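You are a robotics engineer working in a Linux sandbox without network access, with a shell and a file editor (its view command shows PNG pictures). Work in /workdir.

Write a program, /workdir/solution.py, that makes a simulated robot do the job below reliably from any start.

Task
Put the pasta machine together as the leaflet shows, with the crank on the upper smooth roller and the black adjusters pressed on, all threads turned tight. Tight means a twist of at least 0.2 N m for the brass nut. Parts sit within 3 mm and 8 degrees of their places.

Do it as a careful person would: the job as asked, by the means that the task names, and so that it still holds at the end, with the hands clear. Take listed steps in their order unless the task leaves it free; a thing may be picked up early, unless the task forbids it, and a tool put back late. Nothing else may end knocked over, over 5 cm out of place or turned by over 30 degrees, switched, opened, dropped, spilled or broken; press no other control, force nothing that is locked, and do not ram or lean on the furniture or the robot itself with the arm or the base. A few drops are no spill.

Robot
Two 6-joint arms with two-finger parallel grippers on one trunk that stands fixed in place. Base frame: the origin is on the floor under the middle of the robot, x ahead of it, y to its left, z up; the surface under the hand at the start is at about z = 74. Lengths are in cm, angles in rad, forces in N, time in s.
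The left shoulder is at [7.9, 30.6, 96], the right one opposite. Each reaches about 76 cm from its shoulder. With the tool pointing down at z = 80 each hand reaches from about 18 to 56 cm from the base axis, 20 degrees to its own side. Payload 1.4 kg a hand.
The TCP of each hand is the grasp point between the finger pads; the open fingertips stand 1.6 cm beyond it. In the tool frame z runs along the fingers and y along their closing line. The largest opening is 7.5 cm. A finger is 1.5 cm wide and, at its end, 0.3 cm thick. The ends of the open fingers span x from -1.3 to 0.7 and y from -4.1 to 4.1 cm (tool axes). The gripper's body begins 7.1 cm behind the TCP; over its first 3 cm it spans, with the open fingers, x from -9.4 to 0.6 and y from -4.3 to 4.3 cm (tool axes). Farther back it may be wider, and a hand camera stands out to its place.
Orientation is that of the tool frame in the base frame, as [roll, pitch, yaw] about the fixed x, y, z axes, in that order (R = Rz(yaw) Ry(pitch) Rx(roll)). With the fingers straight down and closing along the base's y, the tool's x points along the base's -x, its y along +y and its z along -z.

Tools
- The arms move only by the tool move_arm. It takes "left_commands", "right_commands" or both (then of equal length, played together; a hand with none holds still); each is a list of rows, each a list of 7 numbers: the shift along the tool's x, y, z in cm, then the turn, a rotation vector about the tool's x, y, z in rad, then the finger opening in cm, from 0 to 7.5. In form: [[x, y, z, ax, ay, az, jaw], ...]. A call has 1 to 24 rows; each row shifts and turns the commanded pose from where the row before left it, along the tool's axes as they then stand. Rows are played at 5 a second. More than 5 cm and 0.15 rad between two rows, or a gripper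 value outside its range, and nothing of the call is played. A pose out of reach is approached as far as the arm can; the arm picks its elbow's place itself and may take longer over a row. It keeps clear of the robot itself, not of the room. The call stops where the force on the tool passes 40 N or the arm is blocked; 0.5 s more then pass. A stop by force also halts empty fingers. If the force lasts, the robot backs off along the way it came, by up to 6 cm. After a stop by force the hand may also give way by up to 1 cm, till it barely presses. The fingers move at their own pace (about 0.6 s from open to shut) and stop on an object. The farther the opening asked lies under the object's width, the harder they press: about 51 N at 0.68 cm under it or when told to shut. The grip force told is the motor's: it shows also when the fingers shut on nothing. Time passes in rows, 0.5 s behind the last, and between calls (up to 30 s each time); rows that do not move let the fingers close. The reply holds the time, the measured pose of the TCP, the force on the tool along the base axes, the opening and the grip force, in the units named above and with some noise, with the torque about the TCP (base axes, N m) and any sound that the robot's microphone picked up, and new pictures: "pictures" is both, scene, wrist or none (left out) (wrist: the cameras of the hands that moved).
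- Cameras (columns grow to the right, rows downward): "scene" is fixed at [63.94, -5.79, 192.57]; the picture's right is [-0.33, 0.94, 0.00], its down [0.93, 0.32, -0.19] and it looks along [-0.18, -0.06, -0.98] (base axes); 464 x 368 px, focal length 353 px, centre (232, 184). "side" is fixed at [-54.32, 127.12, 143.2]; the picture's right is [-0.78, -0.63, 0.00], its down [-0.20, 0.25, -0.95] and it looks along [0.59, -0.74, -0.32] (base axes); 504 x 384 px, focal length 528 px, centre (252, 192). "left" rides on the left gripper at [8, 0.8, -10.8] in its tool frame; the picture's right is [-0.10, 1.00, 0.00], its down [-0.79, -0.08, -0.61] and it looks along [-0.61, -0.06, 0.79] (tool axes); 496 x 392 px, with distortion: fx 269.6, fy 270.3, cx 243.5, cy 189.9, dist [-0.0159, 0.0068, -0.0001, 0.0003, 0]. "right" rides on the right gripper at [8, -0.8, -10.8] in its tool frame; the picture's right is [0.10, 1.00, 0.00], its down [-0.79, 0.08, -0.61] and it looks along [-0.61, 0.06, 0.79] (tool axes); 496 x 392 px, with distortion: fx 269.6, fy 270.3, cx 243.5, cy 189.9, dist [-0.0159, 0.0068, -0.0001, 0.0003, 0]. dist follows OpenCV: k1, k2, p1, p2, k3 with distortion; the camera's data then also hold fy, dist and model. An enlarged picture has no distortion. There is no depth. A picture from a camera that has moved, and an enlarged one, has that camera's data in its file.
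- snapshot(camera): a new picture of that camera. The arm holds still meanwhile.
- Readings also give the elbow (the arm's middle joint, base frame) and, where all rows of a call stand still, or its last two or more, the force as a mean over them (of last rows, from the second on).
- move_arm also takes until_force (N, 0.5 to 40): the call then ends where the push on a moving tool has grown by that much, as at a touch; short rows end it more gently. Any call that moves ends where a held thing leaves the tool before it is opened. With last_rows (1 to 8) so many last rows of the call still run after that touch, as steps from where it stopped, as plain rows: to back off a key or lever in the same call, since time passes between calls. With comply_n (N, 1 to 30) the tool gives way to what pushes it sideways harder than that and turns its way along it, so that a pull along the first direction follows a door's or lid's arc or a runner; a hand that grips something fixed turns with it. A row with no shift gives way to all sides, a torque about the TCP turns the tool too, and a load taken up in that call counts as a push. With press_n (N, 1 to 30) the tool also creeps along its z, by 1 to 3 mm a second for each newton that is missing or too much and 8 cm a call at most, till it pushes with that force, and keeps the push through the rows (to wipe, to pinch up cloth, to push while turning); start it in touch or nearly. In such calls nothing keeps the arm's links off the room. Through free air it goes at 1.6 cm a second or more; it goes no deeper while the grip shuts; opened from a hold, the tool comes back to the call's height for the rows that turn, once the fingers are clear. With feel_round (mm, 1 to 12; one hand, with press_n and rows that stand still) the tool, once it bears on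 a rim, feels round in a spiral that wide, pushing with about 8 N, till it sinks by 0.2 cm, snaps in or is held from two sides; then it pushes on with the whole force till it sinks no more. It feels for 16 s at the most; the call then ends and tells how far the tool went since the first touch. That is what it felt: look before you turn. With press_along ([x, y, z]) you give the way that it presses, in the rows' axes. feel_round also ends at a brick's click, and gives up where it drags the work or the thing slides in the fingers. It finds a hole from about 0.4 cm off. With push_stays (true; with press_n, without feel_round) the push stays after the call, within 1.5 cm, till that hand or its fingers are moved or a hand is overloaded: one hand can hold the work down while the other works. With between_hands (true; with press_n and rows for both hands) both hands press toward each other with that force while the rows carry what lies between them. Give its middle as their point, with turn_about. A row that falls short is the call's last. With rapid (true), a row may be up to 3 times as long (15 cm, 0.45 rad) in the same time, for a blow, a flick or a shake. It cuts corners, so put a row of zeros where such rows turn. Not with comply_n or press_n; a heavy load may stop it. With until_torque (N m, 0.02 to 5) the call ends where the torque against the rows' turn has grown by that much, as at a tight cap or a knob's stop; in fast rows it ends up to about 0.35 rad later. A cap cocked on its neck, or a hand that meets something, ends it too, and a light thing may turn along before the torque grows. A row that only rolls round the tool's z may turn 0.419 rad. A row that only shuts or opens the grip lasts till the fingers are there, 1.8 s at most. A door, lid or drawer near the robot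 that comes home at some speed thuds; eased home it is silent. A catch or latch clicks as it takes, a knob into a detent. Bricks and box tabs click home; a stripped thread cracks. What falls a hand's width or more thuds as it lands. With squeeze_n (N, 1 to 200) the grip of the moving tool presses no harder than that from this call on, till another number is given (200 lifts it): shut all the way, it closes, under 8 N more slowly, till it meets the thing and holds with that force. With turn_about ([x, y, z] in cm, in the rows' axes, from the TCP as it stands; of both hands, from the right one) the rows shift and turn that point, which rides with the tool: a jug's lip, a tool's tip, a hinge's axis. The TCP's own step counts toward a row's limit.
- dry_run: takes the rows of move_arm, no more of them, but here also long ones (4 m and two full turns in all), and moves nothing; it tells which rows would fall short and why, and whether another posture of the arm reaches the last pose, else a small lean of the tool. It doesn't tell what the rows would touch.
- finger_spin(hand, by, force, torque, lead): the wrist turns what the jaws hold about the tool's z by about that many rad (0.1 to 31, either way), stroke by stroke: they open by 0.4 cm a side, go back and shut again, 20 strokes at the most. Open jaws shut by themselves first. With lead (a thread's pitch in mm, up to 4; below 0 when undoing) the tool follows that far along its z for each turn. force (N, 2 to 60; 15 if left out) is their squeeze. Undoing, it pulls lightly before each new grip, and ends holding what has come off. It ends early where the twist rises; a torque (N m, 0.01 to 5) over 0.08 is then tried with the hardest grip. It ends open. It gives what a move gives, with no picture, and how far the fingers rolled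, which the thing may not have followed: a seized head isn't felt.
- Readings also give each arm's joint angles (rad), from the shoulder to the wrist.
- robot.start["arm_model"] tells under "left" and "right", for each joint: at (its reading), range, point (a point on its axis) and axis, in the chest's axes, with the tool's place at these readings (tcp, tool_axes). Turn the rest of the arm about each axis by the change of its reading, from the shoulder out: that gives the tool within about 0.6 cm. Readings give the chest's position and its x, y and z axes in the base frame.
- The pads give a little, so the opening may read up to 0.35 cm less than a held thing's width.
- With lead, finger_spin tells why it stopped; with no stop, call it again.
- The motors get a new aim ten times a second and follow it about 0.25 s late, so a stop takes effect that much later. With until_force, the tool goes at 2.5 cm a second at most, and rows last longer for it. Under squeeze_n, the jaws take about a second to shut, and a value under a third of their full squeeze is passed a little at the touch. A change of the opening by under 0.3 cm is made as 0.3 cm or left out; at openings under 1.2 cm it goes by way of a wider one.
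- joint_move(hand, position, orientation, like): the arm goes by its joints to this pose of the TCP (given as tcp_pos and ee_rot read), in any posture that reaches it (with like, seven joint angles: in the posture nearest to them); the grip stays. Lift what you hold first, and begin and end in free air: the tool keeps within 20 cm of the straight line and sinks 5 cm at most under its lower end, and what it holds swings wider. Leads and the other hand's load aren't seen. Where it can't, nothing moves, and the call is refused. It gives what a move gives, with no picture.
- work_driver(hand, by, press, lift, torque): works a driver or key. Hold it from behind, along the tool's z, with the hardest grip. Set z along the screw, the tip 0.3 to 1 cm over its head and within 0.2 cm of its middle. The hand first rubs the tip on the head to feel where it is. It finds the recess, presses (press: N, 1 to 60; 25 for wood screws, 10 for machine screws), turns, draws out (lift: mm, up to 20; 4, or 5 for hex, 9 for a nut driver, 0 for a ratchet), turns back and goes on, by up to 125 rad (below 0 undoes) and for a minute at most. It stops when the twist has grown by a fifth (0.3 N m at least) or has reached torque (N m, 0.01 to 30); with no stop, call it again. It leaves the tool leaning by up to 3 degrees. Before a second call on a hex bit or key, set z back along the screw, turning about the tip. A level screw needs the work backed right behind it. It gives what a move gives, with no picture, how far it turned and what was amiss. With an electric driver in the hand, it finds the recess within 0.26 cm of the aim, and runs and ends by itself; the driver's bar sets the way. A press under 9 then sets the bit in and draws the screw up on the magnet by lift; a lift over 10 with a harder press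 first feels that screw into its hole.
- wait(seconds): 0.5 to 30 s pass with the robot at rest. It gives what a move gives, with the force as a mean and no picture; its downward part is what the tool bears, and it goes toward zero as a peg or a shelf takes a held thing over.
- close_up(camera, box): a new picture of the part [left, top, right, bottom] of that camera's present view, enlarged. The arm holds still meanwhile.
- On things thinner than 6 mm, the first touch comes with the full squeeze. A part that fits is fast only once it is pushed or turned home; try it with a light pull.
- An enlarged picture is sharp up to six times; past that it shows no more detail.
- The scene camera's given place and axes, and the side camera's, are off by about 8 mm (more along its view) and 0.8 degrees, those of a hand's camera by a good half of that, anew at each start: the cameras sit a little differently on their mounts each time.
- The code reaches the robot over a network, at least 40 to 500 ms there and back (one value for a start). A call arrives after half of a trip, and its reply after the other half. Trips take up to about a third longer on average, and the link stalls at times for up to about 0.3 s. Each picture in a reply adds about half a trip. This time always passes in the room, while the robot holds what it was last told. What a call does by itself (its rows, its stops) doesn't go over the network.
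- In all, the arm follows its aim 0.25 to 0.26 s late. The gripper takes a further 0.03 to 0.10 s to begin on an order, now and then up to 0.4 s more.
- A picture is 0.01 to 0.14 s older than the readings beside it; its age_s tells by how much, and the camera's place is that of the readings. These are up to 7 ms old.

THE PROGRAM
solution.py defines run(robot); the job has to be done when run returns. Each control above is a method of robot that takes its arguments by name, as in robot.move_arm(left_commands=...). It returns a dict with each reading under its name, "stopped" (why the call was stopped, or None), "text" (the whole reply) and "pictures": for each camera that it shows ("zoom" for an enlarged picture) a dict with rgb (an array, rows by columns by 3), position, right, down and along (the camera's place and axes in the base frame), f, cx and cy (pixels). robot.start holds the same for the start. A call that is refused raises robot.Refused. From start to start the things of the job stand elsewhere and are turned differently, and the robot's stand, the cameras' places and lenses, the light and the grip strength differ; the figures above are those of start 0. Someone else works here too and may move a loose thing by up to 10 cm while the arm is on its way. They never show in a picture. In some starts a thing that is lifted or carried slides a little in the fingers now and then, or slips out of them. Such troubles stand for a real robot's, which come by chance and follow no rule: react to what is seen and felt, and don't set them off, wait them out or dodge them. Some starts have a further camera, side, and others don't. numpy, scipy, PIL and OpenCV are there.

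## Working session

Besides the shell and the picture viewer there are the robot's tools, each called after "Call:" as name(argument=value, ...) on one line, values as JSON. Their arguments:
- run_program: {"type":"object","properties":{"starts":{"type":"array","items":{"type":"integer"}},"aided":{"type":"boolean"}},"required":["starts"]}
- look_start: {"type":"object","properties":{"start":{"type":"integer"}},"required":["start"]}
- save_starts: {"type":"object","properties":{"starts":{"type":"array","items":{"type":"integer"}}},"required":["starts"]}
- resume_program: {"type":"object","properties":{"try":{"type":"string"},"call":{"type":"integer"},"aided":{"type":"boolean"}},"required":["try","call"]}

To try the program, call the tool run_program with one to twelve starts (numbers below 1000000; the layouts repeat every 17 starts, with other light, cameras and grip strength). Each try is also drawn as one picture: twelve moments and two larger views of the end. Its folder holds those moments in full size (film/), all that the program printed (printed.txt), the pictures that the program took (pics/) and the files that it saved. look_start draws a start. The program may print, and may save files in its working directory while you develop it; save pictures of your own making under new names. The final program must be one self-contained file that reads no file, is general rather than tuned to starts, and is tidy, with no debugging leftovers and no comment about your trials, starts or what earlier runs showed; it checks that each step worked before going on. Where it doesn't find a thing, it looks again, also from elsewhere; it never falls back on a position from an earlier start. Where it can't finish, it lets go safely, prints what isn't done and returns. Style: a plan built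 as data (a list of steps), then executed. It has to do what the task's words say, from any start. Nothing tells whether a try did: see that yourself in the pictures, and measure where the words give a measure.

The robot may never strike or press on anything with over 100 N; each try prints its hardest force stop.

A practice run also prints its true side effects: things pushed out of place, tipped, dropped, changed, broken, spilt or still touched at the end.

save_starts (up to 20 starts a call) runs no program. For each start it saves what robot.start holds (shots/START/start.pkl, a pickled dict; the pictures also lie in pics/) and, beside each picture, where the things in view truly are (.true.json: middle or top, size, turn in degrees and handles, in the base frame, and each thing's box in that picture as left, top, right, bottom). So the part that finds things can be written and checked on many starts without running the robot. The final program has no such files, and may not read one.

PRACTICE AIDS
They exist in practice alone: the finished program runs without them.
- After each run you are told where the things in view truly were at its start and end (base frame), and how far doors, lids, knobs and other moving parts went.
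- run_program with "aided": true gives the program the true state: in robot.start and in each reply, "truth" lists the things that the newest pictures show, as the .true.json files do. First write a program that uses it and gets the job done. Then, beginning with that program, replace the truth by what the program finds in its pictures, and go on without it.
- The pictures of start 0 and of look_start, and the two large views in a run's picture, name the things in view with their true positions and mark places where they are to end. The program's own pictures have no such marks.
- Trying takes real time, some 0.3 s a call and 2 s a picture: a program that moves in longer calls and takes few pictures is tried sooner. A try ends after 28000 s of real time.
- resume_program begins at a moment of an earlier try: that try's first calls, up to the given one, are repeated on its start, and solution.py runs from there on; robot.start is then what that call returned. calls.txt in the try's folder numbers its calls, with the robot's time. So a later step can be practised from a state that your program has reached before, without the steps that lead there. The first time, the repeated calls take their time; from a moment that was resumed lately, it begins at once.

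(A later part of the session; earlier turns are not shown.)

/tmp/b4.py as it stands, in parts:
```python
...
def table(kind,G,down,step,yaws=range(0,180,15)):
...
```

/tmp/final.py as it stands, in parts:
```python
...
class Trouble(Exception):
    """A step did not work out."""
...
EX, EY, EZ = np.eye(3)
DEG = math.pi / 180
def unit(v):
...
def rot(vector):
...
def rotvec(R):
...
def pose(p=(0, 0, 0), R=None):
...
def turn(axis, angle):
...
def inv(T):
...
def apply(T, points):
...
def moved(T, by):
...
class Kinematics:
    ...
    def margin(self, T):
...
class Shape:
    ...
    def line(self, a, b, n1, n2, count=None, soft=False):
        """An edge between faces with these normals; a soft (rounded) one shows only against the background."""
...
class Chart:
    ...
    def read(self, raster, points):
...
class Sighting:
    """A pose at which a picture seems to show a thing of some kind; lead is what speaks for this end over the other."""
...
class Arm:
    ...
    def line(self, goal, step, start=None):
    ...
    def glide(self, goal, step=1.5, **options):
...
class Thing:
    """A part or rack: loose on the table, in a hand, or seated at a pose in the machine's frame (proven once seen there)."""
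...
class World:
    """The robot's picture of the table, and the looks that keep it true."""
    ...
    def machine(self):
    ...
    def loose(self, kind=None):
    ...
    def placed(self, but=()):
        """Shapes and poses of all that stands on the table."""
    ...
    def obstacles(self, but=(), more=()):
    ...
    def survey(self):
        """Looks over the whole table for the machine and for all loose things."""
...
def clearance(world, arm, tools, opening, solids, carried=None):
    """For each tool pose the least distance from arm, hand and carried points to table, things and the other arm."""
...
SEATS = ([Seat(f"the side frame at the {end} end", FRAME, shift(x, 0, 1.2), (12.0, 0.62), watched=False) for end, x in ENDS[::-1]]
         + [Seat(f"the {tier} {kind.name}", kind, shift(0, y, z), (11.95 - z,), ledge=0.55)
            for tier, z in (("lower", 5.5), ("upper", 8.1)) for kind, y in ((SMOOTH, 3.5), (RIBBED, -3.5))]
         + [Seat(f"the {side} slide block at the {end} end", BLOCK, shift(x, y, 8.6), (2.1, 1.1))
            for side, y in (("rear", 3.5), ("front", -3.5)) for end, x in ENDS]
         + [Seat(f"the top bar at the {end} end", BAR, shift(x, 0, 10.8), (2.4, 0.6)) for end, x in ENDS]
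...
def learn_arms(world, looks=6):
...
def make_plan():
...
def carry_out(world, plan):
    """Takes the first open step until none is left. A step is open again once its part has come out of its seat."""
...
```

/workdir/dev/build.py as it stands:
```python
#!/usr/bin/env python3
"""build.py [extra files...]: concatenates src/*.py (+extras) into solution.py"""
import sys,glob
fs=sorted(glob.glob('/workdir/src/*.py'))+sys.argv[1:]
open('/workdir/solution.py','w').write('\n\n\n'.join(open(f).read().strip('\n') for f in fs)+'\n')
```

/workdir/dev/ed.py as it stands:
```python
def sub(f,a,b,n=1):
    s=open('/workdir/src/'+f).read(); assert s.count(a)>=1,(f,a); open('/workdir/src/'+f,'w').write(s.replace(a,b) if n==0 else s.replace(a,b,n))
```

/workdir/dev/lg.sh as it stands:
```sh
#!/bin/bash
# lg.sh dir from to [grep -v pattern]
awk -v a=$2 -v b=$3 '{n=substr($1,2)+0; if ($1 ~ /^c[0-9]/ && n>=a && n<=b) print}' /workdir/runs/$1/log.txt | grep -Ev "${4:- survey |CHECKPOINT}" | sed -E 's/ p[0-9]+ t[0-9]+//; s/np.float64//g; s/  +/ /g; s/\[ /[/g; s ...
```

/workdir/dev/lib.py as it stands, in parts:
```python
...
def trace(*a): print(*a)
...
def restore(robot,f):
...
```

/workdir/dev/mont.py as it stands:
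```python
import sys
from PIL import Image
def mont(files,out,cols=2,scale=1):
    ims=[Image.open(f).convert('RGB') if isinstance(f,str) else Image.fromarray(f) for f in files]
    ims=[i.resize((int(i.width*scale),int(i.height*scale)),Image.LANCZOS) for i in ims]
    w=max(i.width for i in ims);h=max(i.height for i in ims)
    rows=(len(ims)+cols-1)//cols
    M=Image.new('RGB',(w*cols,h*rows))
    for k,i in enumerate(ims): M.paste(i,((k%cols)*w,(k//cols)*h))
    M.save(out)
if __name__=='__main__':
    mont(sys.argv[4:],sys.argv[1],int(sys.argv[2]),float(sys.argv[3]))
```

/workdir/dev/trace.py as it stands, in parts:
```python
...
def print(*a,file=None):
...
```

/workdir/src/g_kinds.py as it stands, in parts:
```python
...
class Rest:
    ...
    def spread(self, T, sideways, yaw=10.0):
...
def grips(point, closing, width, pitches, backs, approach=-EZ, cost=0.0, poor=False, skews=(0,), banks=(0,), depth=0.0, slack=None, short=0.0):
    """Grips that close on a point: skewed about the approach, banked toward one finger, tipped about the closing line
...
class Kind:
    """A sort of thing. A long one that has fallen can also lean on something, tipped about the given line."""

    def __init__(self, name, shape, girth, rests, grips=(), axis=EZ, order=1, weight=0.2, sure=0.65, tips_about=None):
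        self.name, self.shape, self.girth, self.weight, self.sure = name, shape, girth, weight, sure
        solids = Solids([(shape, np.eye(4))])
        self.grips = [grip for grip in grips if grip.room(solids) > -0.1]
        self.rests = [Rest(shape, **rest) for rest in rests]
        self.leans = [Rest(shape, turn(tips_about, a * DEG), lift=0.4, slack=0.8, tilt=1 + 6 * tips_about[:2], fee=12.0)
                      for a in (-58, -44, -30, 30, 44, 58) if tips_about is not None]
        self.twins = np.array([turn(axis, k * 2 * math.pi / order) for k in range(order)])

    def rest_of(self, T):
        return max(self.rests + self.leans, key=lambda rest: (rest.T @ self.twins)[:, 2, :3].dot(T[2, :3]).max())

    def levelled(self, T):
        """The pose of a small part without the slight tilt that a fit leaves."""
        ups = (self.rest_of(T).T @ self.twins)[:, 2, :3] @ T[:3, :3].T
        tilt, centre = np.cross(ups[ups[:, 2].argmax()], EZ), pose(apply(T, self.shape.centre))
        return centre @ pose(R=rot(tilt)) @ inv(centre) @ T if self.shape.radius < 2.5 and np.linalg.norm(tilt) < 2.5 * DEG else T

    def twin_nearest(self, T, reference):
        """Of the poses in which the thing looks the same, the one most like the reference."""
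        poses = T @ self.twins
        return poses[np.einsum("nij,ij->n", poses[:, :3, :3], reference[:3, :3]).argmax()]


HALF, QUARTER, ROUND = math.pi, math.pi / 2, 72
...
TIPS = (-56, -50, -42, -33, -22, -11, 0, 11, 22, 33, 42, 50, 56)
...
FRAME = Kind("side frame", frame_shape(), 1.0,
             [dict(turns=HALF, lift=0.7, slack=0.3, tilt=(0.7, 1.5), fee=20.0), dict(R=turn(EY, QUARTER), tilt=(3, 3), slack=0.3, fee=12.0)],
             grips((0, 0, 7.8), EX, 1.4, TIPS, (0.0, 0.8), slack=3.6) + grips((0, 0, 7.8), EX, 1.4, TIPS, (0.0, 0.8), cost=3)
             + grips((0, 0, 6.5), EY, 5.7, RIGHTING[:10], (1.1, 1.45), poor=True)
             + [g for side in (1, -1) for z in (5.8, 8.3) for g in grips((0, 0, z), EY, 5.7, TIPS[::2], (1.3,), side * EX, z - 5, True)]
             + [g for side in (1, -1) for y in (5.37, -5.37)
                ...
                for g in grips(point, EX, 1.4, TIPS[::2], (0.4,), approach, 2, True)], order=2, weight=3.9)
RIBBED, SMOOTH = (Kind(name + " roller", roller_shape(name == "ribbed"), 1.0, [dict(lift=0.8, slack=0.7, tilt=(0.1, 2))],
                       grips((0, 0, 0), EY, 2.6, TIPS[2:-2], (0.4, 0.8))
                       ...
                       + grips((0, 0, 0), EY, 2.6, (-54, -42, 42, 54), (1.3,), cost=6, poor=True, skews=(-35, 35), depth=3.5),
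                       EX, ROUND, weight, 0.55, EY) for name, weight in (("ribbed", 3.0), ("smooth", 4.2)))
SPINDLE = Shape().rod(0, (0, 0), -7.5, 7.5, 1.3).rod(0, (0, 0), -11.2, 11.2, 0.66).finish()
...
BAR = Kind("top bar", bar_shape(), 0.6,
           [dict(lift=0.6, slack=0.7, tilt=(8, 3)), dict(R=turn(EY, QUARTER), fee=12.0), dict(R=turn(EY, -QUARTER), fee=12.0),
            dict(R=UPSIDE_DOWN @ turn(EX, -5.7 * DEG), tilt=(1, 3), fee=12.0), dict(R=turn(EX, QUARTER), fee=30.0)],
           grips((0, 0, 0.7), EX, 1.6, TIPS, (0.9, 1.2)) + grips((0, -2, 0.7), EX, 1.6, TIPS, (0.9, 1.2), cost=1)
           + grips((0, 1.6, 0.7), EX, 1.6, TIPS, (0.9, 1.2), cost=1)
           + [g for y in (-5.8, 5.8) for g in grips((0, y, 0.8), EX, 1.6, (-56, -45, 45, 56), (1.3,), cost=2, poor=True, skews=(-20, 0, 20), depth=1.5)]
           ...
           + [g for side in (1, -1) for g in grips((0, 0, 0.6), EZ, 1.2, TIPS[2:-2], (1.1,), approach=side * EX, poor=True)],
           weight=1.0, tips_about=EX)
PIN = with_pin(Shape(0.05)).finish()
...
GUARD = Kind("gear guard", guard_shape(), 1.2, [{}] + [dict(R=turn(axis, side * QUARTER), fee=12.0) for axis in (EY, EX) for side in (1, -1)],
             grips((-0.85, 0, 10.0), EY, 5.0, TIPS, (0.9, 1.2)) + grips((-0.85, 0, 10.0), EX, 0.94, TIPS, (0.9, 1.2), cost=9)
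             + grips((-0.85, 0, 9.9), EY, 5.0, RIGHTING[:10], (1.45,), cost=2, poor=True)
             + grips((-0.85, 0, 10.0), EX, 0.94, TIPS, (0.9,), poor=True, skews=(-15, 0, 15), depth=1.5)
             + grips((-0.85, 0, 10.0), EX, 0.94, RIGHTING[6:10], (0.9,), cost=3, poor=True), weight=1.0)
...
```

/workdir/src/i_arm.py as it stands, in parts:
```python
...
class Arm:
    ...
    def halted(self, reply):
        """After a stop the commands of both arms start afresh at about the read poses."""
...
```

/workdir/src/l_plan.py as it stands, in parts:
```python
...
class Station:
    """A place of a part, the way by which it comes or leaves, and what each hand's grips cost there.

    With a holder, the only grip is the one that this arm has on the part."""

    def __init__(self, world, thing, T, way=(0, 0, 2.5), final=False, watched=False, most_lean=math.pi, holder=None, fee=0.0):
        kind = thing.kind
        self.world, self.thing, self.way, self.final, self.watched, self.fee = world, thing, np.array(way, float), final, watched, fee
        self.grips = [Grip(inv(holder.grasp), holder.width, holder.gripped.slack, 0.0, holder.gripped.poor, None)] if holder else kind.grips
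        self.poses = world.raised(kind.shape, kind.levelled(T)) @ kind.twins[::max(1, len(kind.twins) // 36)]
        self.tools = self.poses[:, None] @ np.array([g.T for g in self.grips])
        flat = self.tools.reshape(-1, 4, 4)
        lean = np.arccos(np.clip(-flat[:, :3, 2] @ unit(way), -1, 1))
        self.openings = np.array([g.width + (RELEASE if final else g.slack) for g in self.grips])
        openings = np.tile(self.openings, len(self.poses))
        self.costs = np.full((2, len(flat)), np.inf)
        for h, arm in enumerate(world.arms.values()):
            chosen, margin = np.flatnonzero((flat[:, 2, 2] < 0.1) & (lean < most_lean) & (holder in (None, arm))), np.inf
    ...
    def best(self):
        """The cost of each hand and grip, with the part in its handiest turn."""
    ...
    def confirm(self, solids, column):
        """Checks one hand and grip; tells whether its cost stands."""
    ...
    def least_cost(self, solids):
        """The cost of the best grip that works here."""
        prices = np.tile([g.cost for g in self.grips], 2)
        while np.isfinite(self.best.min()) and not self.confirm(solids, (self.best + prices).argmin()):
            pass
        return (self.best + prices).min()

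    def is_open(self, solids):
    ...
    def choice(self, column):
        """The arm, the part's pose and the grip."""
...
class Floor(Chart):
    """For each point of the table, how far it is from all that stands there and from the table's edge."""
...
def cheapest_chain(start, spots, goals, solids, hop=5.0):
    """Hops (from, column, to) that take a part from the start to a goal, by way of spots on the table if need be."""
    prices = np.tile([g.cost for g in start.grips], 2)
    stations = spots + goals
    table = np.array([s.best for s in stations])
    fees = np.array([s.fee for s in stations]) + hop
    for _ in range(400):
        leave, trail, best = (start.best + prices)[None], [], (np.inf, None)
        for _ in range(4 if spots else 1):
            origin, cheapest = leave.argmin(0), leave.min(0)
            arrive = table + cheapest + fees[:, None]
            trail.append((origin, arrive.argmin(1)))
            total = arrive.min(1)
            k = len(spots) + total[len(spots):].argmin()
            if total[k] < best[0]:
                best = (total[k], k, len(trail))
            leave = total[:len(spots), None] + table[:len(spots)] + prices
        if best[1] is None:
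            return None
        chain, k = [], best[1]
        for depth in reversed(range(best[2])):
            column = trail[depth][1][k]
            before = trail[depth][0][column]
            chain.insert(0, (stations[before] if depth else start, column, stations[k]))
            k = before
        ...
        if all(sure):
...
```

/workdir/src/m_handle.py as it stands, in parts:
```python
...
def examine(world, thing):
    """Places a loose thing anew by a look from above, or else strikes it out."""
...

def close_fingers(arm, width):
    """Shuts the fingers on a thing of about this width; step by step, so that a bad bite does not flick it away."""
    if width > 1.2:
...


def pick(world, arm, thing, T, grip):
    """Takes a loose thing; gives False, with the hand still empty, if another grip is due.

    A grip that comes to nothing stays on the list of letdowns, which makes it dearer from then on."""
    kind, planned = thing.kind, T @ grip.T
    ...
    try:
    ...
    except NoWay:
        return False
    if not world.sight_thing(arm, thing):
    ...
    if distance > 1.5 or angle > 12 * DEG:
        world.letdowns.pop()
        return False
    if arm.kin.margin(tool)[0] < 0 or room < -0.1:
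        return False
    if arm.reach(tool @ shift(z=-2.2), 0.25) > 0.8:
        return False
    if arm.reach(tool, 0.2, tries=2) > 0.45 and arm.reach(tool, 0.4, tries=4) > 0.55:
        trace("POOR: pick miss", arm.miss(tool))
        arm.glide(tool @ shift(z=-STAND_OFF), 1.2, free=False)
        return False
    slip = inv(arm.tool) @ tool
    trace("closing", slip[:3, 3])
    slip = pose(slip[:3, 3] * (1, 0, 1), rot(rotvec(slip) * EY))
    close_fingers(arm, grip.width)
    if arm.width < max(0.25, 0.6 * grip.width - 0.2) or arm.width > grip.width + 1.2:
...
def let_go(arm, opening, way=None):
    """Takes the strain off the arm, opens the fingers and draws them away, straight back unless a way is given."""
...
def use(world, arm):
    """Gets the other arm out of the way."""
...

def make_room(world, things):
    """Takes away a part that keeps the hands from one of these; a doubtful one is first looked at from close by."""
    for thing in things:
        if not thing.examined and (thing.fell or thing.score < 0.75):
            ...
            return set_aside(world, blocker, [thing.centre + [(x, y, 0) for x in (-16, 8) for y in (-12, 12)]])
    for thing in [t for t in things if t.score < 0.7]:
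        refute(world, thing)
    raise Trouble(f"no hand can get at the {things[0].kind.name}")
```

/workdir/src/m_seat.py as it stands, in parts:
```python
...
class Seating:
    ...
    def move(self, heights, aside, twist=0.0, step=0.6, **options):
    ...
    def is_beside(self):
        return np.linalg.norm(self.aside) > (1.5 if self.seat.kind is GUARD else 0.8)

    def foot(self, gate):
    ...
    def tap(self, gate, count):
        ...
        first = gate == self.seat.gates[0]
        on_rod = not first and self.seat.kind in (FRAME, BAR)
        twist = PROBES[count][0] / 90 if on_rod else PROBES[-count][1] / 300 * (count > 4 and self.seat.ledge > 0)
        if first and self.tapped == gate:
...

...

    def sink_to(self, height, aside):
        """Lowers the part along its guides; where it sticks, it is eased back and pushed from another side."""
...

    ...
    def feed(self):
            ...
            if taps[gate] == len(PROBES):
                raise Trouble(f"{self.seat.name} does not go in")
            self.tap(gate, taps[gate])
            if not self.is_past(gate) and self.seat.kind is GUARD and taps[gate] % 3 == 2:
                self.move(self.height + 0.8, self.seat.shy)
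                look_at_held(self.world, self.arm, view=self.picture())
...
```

```bash
cd /workdir; cp -r src keep/src_070; cd dev; python3 - <<'E'
from ed import sub
sub('g_kinds.py','''    """A sort of thing. A long one that has fallen can also lean on something, tipped about the given line."""

    def __init__(self, name, shape, girth, rests, grips=(), axis=EZ, order=1, weight=0.2, sure=0.65, tips_about=None):''',
'''    """A sort of thing. A long one that has fallen can also lean on something, tipped about the given line.

    tugs are grips that are good only for dragging it over the table."""

    def __init__(self, name, shape, girth, rests, grips=(), axis=EZ, order=1, weight=0.2, sure=0.65, tips_about=None, tugs=()):''')
sub('g_kinds.py','''        self.grips = [grip for grip in grips if grip.room(solids) > -0.1]
''','''        self.grips, self.tugs = ([grip for grip in group if grip.room(solids) > -0.1] for group in (grips, tugs))
''')
sub('g_kinds.py','''RIBBED, SMOOTH = (Kind(''','''ROLLER_TUGS = ([g for back, short, cost in ((1.4, -1.4, 0), (2.05, -1.2, 2), (2.4, 0, 5))
                for g in grips((-9.67, 0, 0), EX, 0.83, (0,), (back,), cost=cost, slack=1.4, short=short)]
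               + grips((-9.67, 0, 0), EY, 2.6, TIPS[::2], (1.2,), cost=1, slack=1.0)
               + grips((9.9, 0, 0), EY, 1.16, TIPS[::2], (1.1,), slack=1.0, skews=(-25, 0, 25), depth=1.5))
RIBBED, SMOOTH = (Kind(''')
sub('g_kinds.py','''EX, ROUND, weight, 0.55, EY) for''','''EX, ROUND, weight, 0.55, EY, ROLLER_TUGS) for''')
sub('l_plan.py','''    With a holder, the only grip is the one that this arm has on the part."""

    def __init__(self, world, thing, T, way=(0, 0, 2.5), final=False, watched=False, most_lean=math.pi, holder=None, fee=0.0):''',
'''    The grips are the kind's usual ones unless others are given; with a holder, only the one that this arm has on the part."""

    def __init__(self, world, thing, T, way=(0, 0, 2.5), final=False, watched=False, most_lean=math.pi, holder=None, fee=0.0, grips=None):''')
sub('l_plan.py','''holder.gripped.poor, None)] if holder else kind.grips
''','''holder.gripped.poor, None)] if holder else grips or kind.grips
        self.prices = np.tile([g.cost for g in self.grips], 2)
''')
sub('l_plan.py','''        prices = np.tile([g.cost for g in self.grips], 2)
        while np.isfinite(self.best.min()) and not self.confirm(solids, (self.best + prices).argmin()):
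            pass
        return (self.best + prices).min()
''','''        while np.isfinite(self.best.min()) and not self.confirm(solids, (self.best + self.prices).argmin()):
            pass
        return (self.best + self.prices).min()
''')
sub('l_plan.py','''    prices = np.tile([g.cost for g in start.grips], 2)
    stations = spots + goals
''','''    prices, stations = start.prices, spots + goals
''')
sub('m_handle.py','''def pick(world, arm, thing, T, grip):
    """Takes a loose thing; gives False, with the hand still empty, if another grip is due.

''','''def take_hold(world, arm, thing, T, grip):
    """Closes the fingers on a loose thing; gives their offset from the grip, or None if another grip is due.

''')
s=open('/workdir/src/m_handle.py').read()
a,b=s.index('def take_hold'),s.index('    world.letdowns.pop()\n    grasps = ')
s=s[:a]+s[a:b].replace('return False','return None')+s[b:]
open('/workdir/src/m_handle.py','w').write(s)
sub('m_handle.py','''    slip = pose(slip[:3, 3] * (1, 0, 1), rot(rotvec(slip) * EY))
    close_fingers''','''    close_fingers''')
sub('m_handle.py','''    world.letdowns.pop()
    grasps = [slip @ inv(grip.settled), slip @ inv(grip.T)]
''','''    world.letdowns.pop()
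    return pose(slip[:3, 3] * (1, 0, 1), rot(rotvec(slip) * EY))


def pick(world, arm, thing, T, grip):
    """Lifts a loose thing; gives False, with the hand empty, if another grip is due."""
    slip = take_hold(world, arm, thing, T, grip)
    if slip is None:
        return False
    kind, tool, grasps = thing.kind, arm.tool, [slip @ inv(grip.settled), slip @ inv(grip.T)]
''')
sub('m_handle.py','''def make_room(world, things):
    """Takes away a part that keeps the hands from one of these; a doubtful one is first looked at from close by."""
''','''def tug(world, thing):
    """Drags a part that lies too far off to be lifted toward the robot; tells whether there is a way to try that."""
    station, solids = Station(world, thing, thing.T, (0, 0, 0.5), grips=thing.kind.tugs), world.obstacles([thing])
    if not station.is_open(solids):
        return False
    arm, T, grip = station.choice((station.best + station.prices).argmin())
    floor, inward = Floor(world, world.placed([thing])), unit((arm.kin.root - thing.centre) * (1, 1, 0))

    def is_free(way):
        poses = np.array([moved(T, share * way + 0.4 * EZ) for share in (0.3, 0.6, 1)])
        room = min(floor.room(apply(P, thing.shape.outline)).min() for P in poses)
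        return room > 0.7 and arm.kin.margin(poses @ grip.T).min() > 0 and clearance(world, arm, poses @ grip.T, grip.width, solids).min() > 0.2

    ways = sorted((length * rot(EZ * a * DEG) @ inward for length in (3, 5, 7, 9) for a in range(-60, 61, 20)), key=lambda way: -way @ inward)
    way = next(filter(is_free, ways), None)
    trace("tug", thing.kind.name, thing.centre, way, station.least_cost(solids), (T @ grip.T)[:3].round(2).tolist())
    if way is not None and take_hold(world, use(world, arm), thing, T, grip) is not None:
        start = arm.tool
        arm.glide(moved(start, way + 0.4 * EZ), 0.5, free=False, force=2.0 * unit(way), rest=2)
        thing.T, thing.cov = moved(thing.T, (arm.tool - start)[:3, 3] * (1, 1, 0)), spread((0.8, 0.8, 0.1), (1, 1, 8))
        trace("tugged", thing.centre, arm.width)
        let_go(arm, grip.width + grip.slack)
        examine(world, thing)
    return way is not None


def make_room(world, things):
    """Takes away a part that keeps the hands from one of these, or drags one nearer; a doubtful one is first looked at from close by."""
''')
sub('m_handle.py','''    for thing in [t for t in things if t.score < 0.7]:
''','''    if any(tug(world, thing) for thing in things if thing.kind.tugs and thing.score > 0.6):
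        return
    for thing in [t for t in things if t.score < 0.7]:
''')
# frames
sub('m_seat.py','''        return np.linalg.norm(self.aside) > (1.5 if self.seat.kind is GUARD else 0.8)
''','''        return np.linalg.norm(self.aside / {GUARD: 1.5, FRAME: (0.9, 2.0, 1.0)}.get(self.seat.kind, 0.8)) > 1
''')
sub('m_seat.py','''        on_rod = not first and self.seat.kind in (FRAME, BAR)
''','''        on_rod = not first and self.seat.kind is BAR
''')
sub('m_seat.py','''    def sink_to(self, height, aside):''','''    def find_rails(self, gate):
        """Sets a frame down on its rod with one twist after another till it drops, or else leaves it at the one that took it deepest."""
        def set_down(twist):
            self.move(max(gate + 0.75, self.height + 0.6), np.zeros(3), twist)
            self.move([gate + 0.3, gate - 1.7], np.zeros(3), twist, 0.45)
            return self.height

        heights = {}
        for twist in np.array([0, 1.3, -1.3, 2.6, -2.6]) * DEG:
            if set_down(twist) < max(gate + 0.05, min(heights.values(), default=gate)) - 0.4:
                return
            heights[twist] = self.height
        set_down(min(heights, key=heights.get))

    def sink_to(self, height, aside):''')
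sub('m_seat.py''','''                raise Trouble(f"{self.seat.name} does not go in")
''','''                raise Trouble(f"{self.seat.name} does not go in")
            if self.seat.kind is FRAME and gate == self.seat.gates[-1] and taps[gate] and self.height < gate + 1.3:
                return self.find_rails(gate)
''')
E
cat > t_tug.py <<'E'
from lib import *
class R: pass
w=restore(R(),sorted(glob.glob('/workdir/runs/069_start142/state_*.pkl'),key=lambda f:int(f.split('_')[-1][:-4]))[1])
print(len(SMOOTH.tugs),len(ROLLER_TUGS))
w.fixtures=w.fixtures[:1]
t=w.loose(SMOOTH)[0]; w.things=[t]; root=w.arms['left'].kin.root; print(root)
for a in range(0,181,15):
    row=''
    for r in np.arange(62,82,1.):
        T=pose((root[0]+r,root[1]-2,w.level+1.3),rot(EZ*a*DEG)); t.T=T
        ok=Station(w,t,T).is_open(w.obstacles([t])); c=Station(w,t,T,(0,0,.5),grips=SMOOTH.tugs).least_cost(w.obstacles([t]))
        row+=' G ' if ok else ' . ' if not np.isfinite(c) else '%2d '%c
    print('%3d'%a,row)
print('   ',''.join('%2d '%r for r in np.arange(62,82,1.)))
E
python3 t_tug.py
```

```text
48 62
[ 6.   30.01 95.99]
  0  G  G  G  G  G  G  G  G  G  G  G  G  3  4  4  4  5  5  7 10 
 15  G  G  G  G  G  G  G  G  G  G  G  G  G  5  7  .  . 17  .  . 
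 30  G  G  G  G  G  G  G  G  G  G  G  G  7  .  .  .  .  .  .  . 
 45  G  G  G  G  G  G  G  G  G  G  3  4  6  9  .  .  .  .  .  . 
 60  G  G  G  G  G  G  G  G  2  3  3  4  5  7  .  .  .  .  .  . 
 75  G  G  G  G  G  G  2  3  3  3  4  6  8  .  .  .  .  .  .  . 
 90  G  G  G  G  2  4  6  5  5  7  .  .  .  .  .  .  .  .  .  . 
105  G  G  G  G  G  G  G  4  5  6 11  .  .  .  .  .  .  .  .  . 
120  G  G  G  G  G  G  G  G  5  6  6  7  9  .  .  .  .  .  .  . 
135  G  G  G  G  G  G  G  G  G  G  G  3  4  5  6  9  .  .  .  . 
150  G  G  G  G  G  G  G  G  G  G  G  G  G  3  3  3  4  5  7  . 
165  G  G  G  G  G  G  G  G  G  G  G  G  G  3  3  3  3  3  4  6 
180  G  G  G  G  G  G  G  G  G  G  G  G  2  3  3  3  3  4  5  9 
    62 63 64 65 66 67 68 69 70 71 72 73 74 75 76 77 78 79 80 81 
```

```bash
cd /workdir; cat > /tmp/x.py <<'E'
def main(robot):
    now=robot.start
    robot.start=dict(pickle.load(open('/workdir/shots/151/start.pkl','rb')))
    world=World(robot); world.arms['left'].halted(robot.wait(seconds=0.5))
    for arm in world.arms.values(): arm.jaw=float(min(7.5,arm.width))
    world.survey()
    world.things=[]
    for seat in SEATS[:4]:
        t=Thing(Sighting(seat.kind,world.machine@seat.T,None,1.0)); t.seat=seat.T; t.proven=True; world.things.append(t); world.filled[seat]=t
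    world.orderly=None; world.survey(); learn_arms(world)
    plan=make_plan(); world.achieved={s.goal for s in plan[:8]}
    carry_out(world,plan[:9])
E
python3 dev/build.py dev/trace.py /tmp/x.py; sed -n 1,60p src/i_arm.py; grep -n "def halted" -A14 src/i_arm.py
```

```text
# ---------------------------------------------------------------- the arms

class Friction:
    """Learns how far each joint's command has to lead it, from the lead that is left when the joint stops."""

    LOCAL = np.array([1.5, 2.5, 2.5, 2.5, 2.0, 2.0]) * 1e-3

    def __init__(self):
        base, per_load = np.array([6, 9, 8, 19, 15, 14]) * 1e-3, np.array([0, 1.7, 1.6, 4, 4, 0]) * 1e-3
        self.terms = np.stack([base, per_load, *np.zeros((3, 6))], 1)
        self.P = np.array([np.diag(np.square([0.3 * b, 0.3 * p, 0.5 * p, l, l])) for b, p, l in zip(base, per_load, self.LOCAL)])
        self.posture = np.zeros(6)

    @staticmethod
    def features(way, torque):
        return np.stack([way, way * np.abs(torque), torque, way, np.ones(6)], 1)

    def lead(self, way, torque):
        return (self.terms * self.features(way, torque)).sum(1)

    def learn(self, q, way, torque, lead):
        keep = np.ones(5)
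        keep[3:] = math.exp(-0.03 - np.linalg.norm(q - self.posture) / 0.6)
        self.posture, self.terms = q, self.terms * keep
        self.P = self.P * np.outer(keep, keep) + np.eye(5) * (1 - keep ** 2) * self.LOCAL[:, None, None] ** 2
        surprise = lead - self.lead(way, torque)
        for j, row in enumerate(self.features(way, torque)):
            if way[j]:
                pull = self.P[j] @ row
                total = row @ pull + 0.8e-3 ** 2
                total = max(total, surprise[j] ** 2 / 16)
                self.terms[j] += pull * surprise[j] / total
                self.P[j] -= np.outer(pull, pull) / total


class Arm:
    """One arm: where it truly is, and commands that take it to true poses in spite of friction."""

    def __init__(self, robot, hand, calibration):
        self.robot, self.hand, self.calibration = robot, hand, calibration
        self.kin, self.friction = Kinematics(robot.start, hand), Friction()
        self.command = read_pose(robot.start, hand)
        self.lens = robot.start["pictures"][hand]
        self.stated_mount = inv(self.command) @ camera_pose(self.lens)
        self.jaw, self.load, self.adrift, self.calls, self.heard = WIDEST, 0.0, True, 0, ""
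        self.held, self.hold, self.gripped, self.partner = None, None, None, None
        self.note(robot.start)

    def note(self, reply):
        """Takes in the readings of a reply; pose and joint readings together are steadier than either."""
        q, T = read_joints(reply, self.hand), read_pose(reply, self.hand)
        weights = np.repeat([1 / 0.01, 1 / 1e-3], 3)
        J = self.kin.jacobian(q, T[:3, 3]) * weights[:, None]
        self.read = q + np.linalg.solve(J.T @ J + np.eye(6) / 0.4e-3 ** 2, J.T @ (weights * offset_of(T, self.kin.forward(q))))
        self.width, self.reply = reply[self.hand + "_grip_width"], reply
        self.aim = self.kin.solve(self.command)[0][0]
        self.torque = self.kin.holding_torque(self.read) + STIFFNESS * (self.aim - self.read)

    @property
    def q(self):
137:    def halted(self, reply):
138-        """After a stop the commands of both arms start afresh at about the read poses."""
139-        for arm in (self, self.partner):
140-            arm.command, arm.adrift = read_pose(reply, arm.hand), True
141-            arm.note(reply)
142-
143-    def play(self, rows, **options):
144-        for first in range(0, len(rows), 24):
145-            reply = self.robot.move_arm(**{self.hand + "_commands": rows[first:first + 24]}, **options)
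146-            self.heard, self.calls = self.heard + str(reply.get("heard", "")), self.calls + 1
147-            if reply["stopped"]:
148-                trace("stopped", self.hand, reply["stopped"])
149-                self.halted(reply)
150-                if "left the tool" in reply["stopped"]:
151-                    self.note(self.robot.wait(seconds=1.0))
```

Call:
resume_program(try="070_start151", call=670, aided=true)

```text
start 151: the program ran to its end; ended at 1495 s after 115 calls; force stops 0; side effects: none; picture: runs/072_start151/film.png
truly, at the start (base frame, cm): machine base middle [49.9, 2.4, 80.6], turned -91.0 degrees; smooth roller middle [47.2, 34.4, 76.6], turned -100.0 degrees; ribbed roller middle [53.6, 33.3, 76.6], turned -100.0 degrees; smooth roller middle [70.6, 27.7, 75.4], turned 6.0 degrees; ribbed roller middle [40.8, 35.5, 76.6], turned -100.0 degrees; slide block middle [63.7, 15.1, 75.0], turned 156.0 degrees; slide block middle [50.4, 17.8, 75.0], turned 21.0 degrees; side frame middle [54.7, -24.0, 79.9], turned -90.0 degrees; top bar middle [28.9, -20.2, 75.1], turned -177.0 degrees; slide block middle [66.6, 10.1, 75.0], turned 177.0 degrees; slide block middle [60.8, 9.8, 75.0], turned 13.0 degrees; side frame middle [54.7, -31.0, 79.9], turned -90.0 degrees; top bar middle [38.4, -31.7, 76.3], turned 95.0 degrees; gear guard middle [64.5, -1.1, 79.4], turned 140.0 degrees; crank handle middle [33.7, -7.0, 75.0], turned -94.0 degrees; brass nut middle [52.6, -14.8, 74.9], turned -46.0 degrees
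truly, at the end (base frame, cm): machine base middle [40.8, 1.8, 80.6], turned -92.0 degrees; smooth roller middle [44.3, -0.8, 79.5], turned -92.0 degrees; ribbed roller middle [37.3, -0.4, 79.5], turned -92.0 degrees; smooth roller middle [44.3, -0.8, 82.1], turned -92.0 degrees; ribbed roller middle [40.7, 35.5, 76.6], turned -100.0 degrees; slide block middle [63.7, 15.1, 75.0], turned 156.0 degrees; slide block middle [50.4, 17.8, 75.0], turned 21.0 degrees; side frame middle [40.5, -8.3, 80.3], turned -92.0 degrees; top bar middle [28.9, -20.2, 75.1], turned -177.0 degrees; slide block middle [66.6, 10.1, 75.0], turned 177.0 degrees; slide block middle [60.8, 9.8, 75.0], turned 13.0 degrees; side frame middle [41.1, 8.3, 80.3], turned -92.0 degrees; top bar middle [38.4, -31.7, 76.3], turned 95.0 degrees; gear guard middle [64.5, -1.1, 79.4], turned 140.0 degrees; crank handle middle [42.0, -47.9, 75.0], turned 120.0 degrees; brass nut middle [52.6, -14.8, 74.9], turned -46.0 degrees
the pasta machine is put together
```

```bash
cd /workdir; bash dev/lg.sh 072_start151 50 116 "sight|survey|rivals" | cut -c1-190 | head -60; ls runs/072_start151/ov | grep jpg | tr '\n' ' '
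```

```text
c59 STEP fit the upper smooth roller
c62 thing smooth roller score 1.00 [-.06 .75 -.33] turn .7 [76.44 32.19 75.13]
c62 pick left smooth roller off .80 .7 room -.23 margin .30
c62 tug smooth roller [76.44 32.19 75.13] [-7. -.22 0.] 4.524251795752761 [[-.61, -.33, .72, 72.86], [-.21, .94, .26, 41.76], [-.77, .01, -.64, 77.18]]
c64 thing smooth roller score .98 [.01 .1 -.15] turn .3 [76.45 32.29 74.98]
c64 pick left smooth roller off .16 .3 room 1.92 margin .25
c67 closing [-.09 -.02 .01]
c70 tugged [69.31 32.25 74.98] .71
c76 thing smooth roller score 1.06 [.28 .45 -.03] turn .4 [69.59 32.7 74.95]
c79 thing smooth roller score 1.07 [-.01 -.04 -.08] turn .4 [69.58 32.67 74.87]
c79 pick left smooth roller off .15 .4 room .07 margin .26
c83 closing [.13 -.12 .01]
c87 held smooth roller support .96 seen 142 [-.03 -.06 -.03] [.51 .27 .21] width 2.54
c89 held smooth roller support .93 seen 142 [0. -0. .01] [-0. -.27 .01] width 2.54
c91 put smooth roller [-.31 .01 -.05]
c98 thing smooth roller score .94 [-.57 -.24 .11] turn .4 [55.12 10.27 75.05]
c98 pick left smooth roller off .63 .4 room .37 margin .58
c101 closing [-.14 -.1 -.02]
c105 held smooth roller support .76 seen 185 [.06 -.05 .05] [.17 -.33 -.13] width 2.54
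c107 held smooth roller support .77 seen 183 [.05 0. -.01] [-0. .52 .01] width 2.54
c107 approach room [.55 2.95] [1.09 1.04] [.27 -.07 5.52] [.61 .08 .03]
c108 move 4.55 [0. 0. 0.] .0 -> [.21 .02 4.83] [.23 -.38 -.11] [.4, -.2, -2.3]
c109 move [4.15 1.9] [0. 0. 0.] .0 -> [.13 .04 2.09] [.31 -.22 -.26] [.0, .8, -2.0]
c110 move .3 [.07 .02 0.] .0 -> [.12 .06 .36] [.13 -.19 -.11] [-.1, -.3, -1.3]
c111 move -1.2 [.06 .03 0.] .0 -> [.15 .01 .04] [.04 -.18 -.08] [-2.8, 2.5, 10.9]
c115 measure smooth roller support .85 seen 139 [0. .02 .15] [0. .45 -.12]
c115 CHECKPOINT 9 real 1549 cpu 33
c115 END real 1549 cpu 33 rss 664
0013_machine.jpg 0025_machine.jpg 0030_machine.jpg 0032_machine.jpg 0035_machine.jpg 0038_machine.jpg 0040_machine.jpg 0042_machine.jpg 0045_machine.jpg 0048_machine.jpg 0051_machine.jpg 0054_machine.jpg 0056_machine.jpg 0059_machine.jpg 0062_smooth_roller.jpg 0064_smooth_roller.jpg 0076_smooth_roller.jpg 0079_smooth_roller.jpg 0087_held.jpg 0089_held.jpg 0098_smooth_roller.jpg 0105_held.jpg 0107_held.jpg 0107_machine.jpg 0115_measure.jpg 
```

```bash
cd /workdir/dev; cat > t_cov.py <<'E'
from lib import *
class R: pass
w=restore(R(),sorted(glob.glob('/workdir/runs/069_start142/state_*.pkl'),key=lambda f:int(f.split('_')[-1][:-4]))[1])
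w.fixtures=w.fixtures[:1]; root=w.arms['left'].kin.root; ts=list(w.things)
for name in sys.argv[1:]:
    kind=eval(name); t=[x for x in ts if x.kind is kind][0]; w.things=[t]
    for k,rest in enumerate(kind.rests):
        row=[]
        for a in np.arange(0,rest.turns/DEG or 1,30):
            def ok(r,grips=None):
                T=turn(EZ,a*DEG)@rest.down; t.T=T=moved(T,(root[0]+r-apply(T,kind.shape.centre)[0],root[1]-2-apply(T,kind.shape.centre)[1],w.level))
                return Station(w,t,T,grips=grips).is_open(w.obstacles([t]))
            lo,hi=50,82
            while hi-lo>1:
                m=(lo+hi)//2
                if ok(m) or (kind.tugs and ok(m,kind.tugs)): lo=m
                else: hi=m
            row.append(lo)
        print(name,k,row,flush=True)
E
timeout 550 python3 t_cov.py BAR CRANK GUARD ADJUSTER NUT BLOCK FRAME
```

```text
BAR 0 [71, 73, 74, 73, 74, 73, 71, 69, 72, 73, 72, 70]
BAR 1 [53, 59, 62, 63, 65, 71, 71, 66, 61, 63, 61, 58]
BAR 2 [71, 70, 63, 63, 61, 58, 53, 59, 62, 63, 61, 67]
BAR 3 [52, 62, 68, 70, 67, 59, 52, 61, 66, 68, 66, 59]
BAR 4 [75, 72, 73, 76, 73, 72, 75, 78, 78, 78, 78, 78]
CRANK 0 [68, 69, 70, 69, 69, 72, 71, 69, 69, 69, 70, 66]
CRANK 1 [68, 67, 70, 69, 68, 69, 71, 72, 69, 69, 70, 69]
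GUARD 0 [76, 73, 73, 75, 71, 72, 74, 71, 72, 75, 72, 73]
GUARD 1 [50, 50, 50, 51, 63, 73, 76, 72, 60, 51, 50, 50]
GUARD 2 [75, 71, 60, 50, 50, 50, 50, 50, 50, 52, 62, 72]
GUARD 3 [51, 50, 50, 50, 56, 66, 74, 78, 80, 80, 80, 79]
GUARD 4 [77, 79, 80, 80, 79, 77, 50, 50, 50, 50, 56, 69]
ADJUSTER 0 [69, 69, 67, 69, 67, 68, 69, 68, 67, 69, 67, 69]
ADJUSTER 1 [72]
ADJUSTER 2 [70]
ADJUSTER 3 [70, 70, 69, 69, 66, 69, 70, 69, 66, 70, 69, 72]
NUT 0 [73]
NUT 1 [70]
NUT 2 [71, 71, 71, 71, 71, 72, 71, 71, 73, 71, 71, 71]
NUT 3 [71, 71, 73, 71, 71, 72, 72, 71, 71, 71, 71, 72]
BLOCK 0 [73, 73, 73, 73, 73, 73]
BLOCK 1 [70, 65, 68, 70, 65, 68]
BLOCK 2 [71, 71, 71, 71, 71, 71, 71, 71, 72, 72, 72, 73]
BLOCK 3 [71, 71, 71, 71, 71, 73, 71, 71, 72, 72, 72, 71]
BLOCK 4 [71, 71, 71, 71, 71, 72, 72, 72, 74, 71, 71, 71]
BLOCK 5 [71, 71, 74, 71, 71, 72, 72, 72, 71, 71, 71, 71]
FRAME 0 [75, 77, 76, 79, 75, 77]
FRAME 1 [66, 67, 67, 61, 69, 71, 72, 71, 64, 62, 67, 67]
```

```bash
cd /workdir/dev; python3 - <<'E'
from ed import sub
sub('g_kinds.py','''           weight=1.0, tips_about=EX)''','''           weight=1.0, tips_about=EX,
           tugs=[g for y in (-5.7, 5.7) for down, closing, width in ((EX, EZ, 1.2), (-EX, EZ, 1.2), (EZ, EX, 1.6))
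                 for g in grips((0, y, 0.6) - 0.1 * down, closing, width, TIPS[::2], (1.3,), down, skews=(-30, 0, 30), banks=(-20, 0, 20), depth=1.5)])''')
E
timeout 550 python3 t_cov.py BAR; python3 -c "
import time; t=time.time()
from lib import *; print(time.time()-t, len(BAR.tugs))"
```

```text
BAR 0 [71, 73, 74, 73, 74, 73, 71, 69, 72, 73, 72, 70]
BAR 1 [62, 68, 72, 72, 71, 71, 71, 67, 71, 72, 72, 67]
BAR 2 [71, 70, 71, 72, 72, 67, 62, 68, 72, 72, 71, 67]
BAR 3 [76, 79, 78, 76, 78, 79, 74, 72, 73, 74, 73, 72]
BAR 4 [78, 78, 78, 79, 78, 78, 78, 78, 78, 78, 78, 78]
1.5576324462890625 598
```

```bash
cd /workdir; cat > /tmp/x.py <<'E'
def main(robot):
    carry_out(World(robot),make_plan()[:6])
E
python3 dev/build.py dev/trace.py /tmp/x.py
```

```text
(no output)
```

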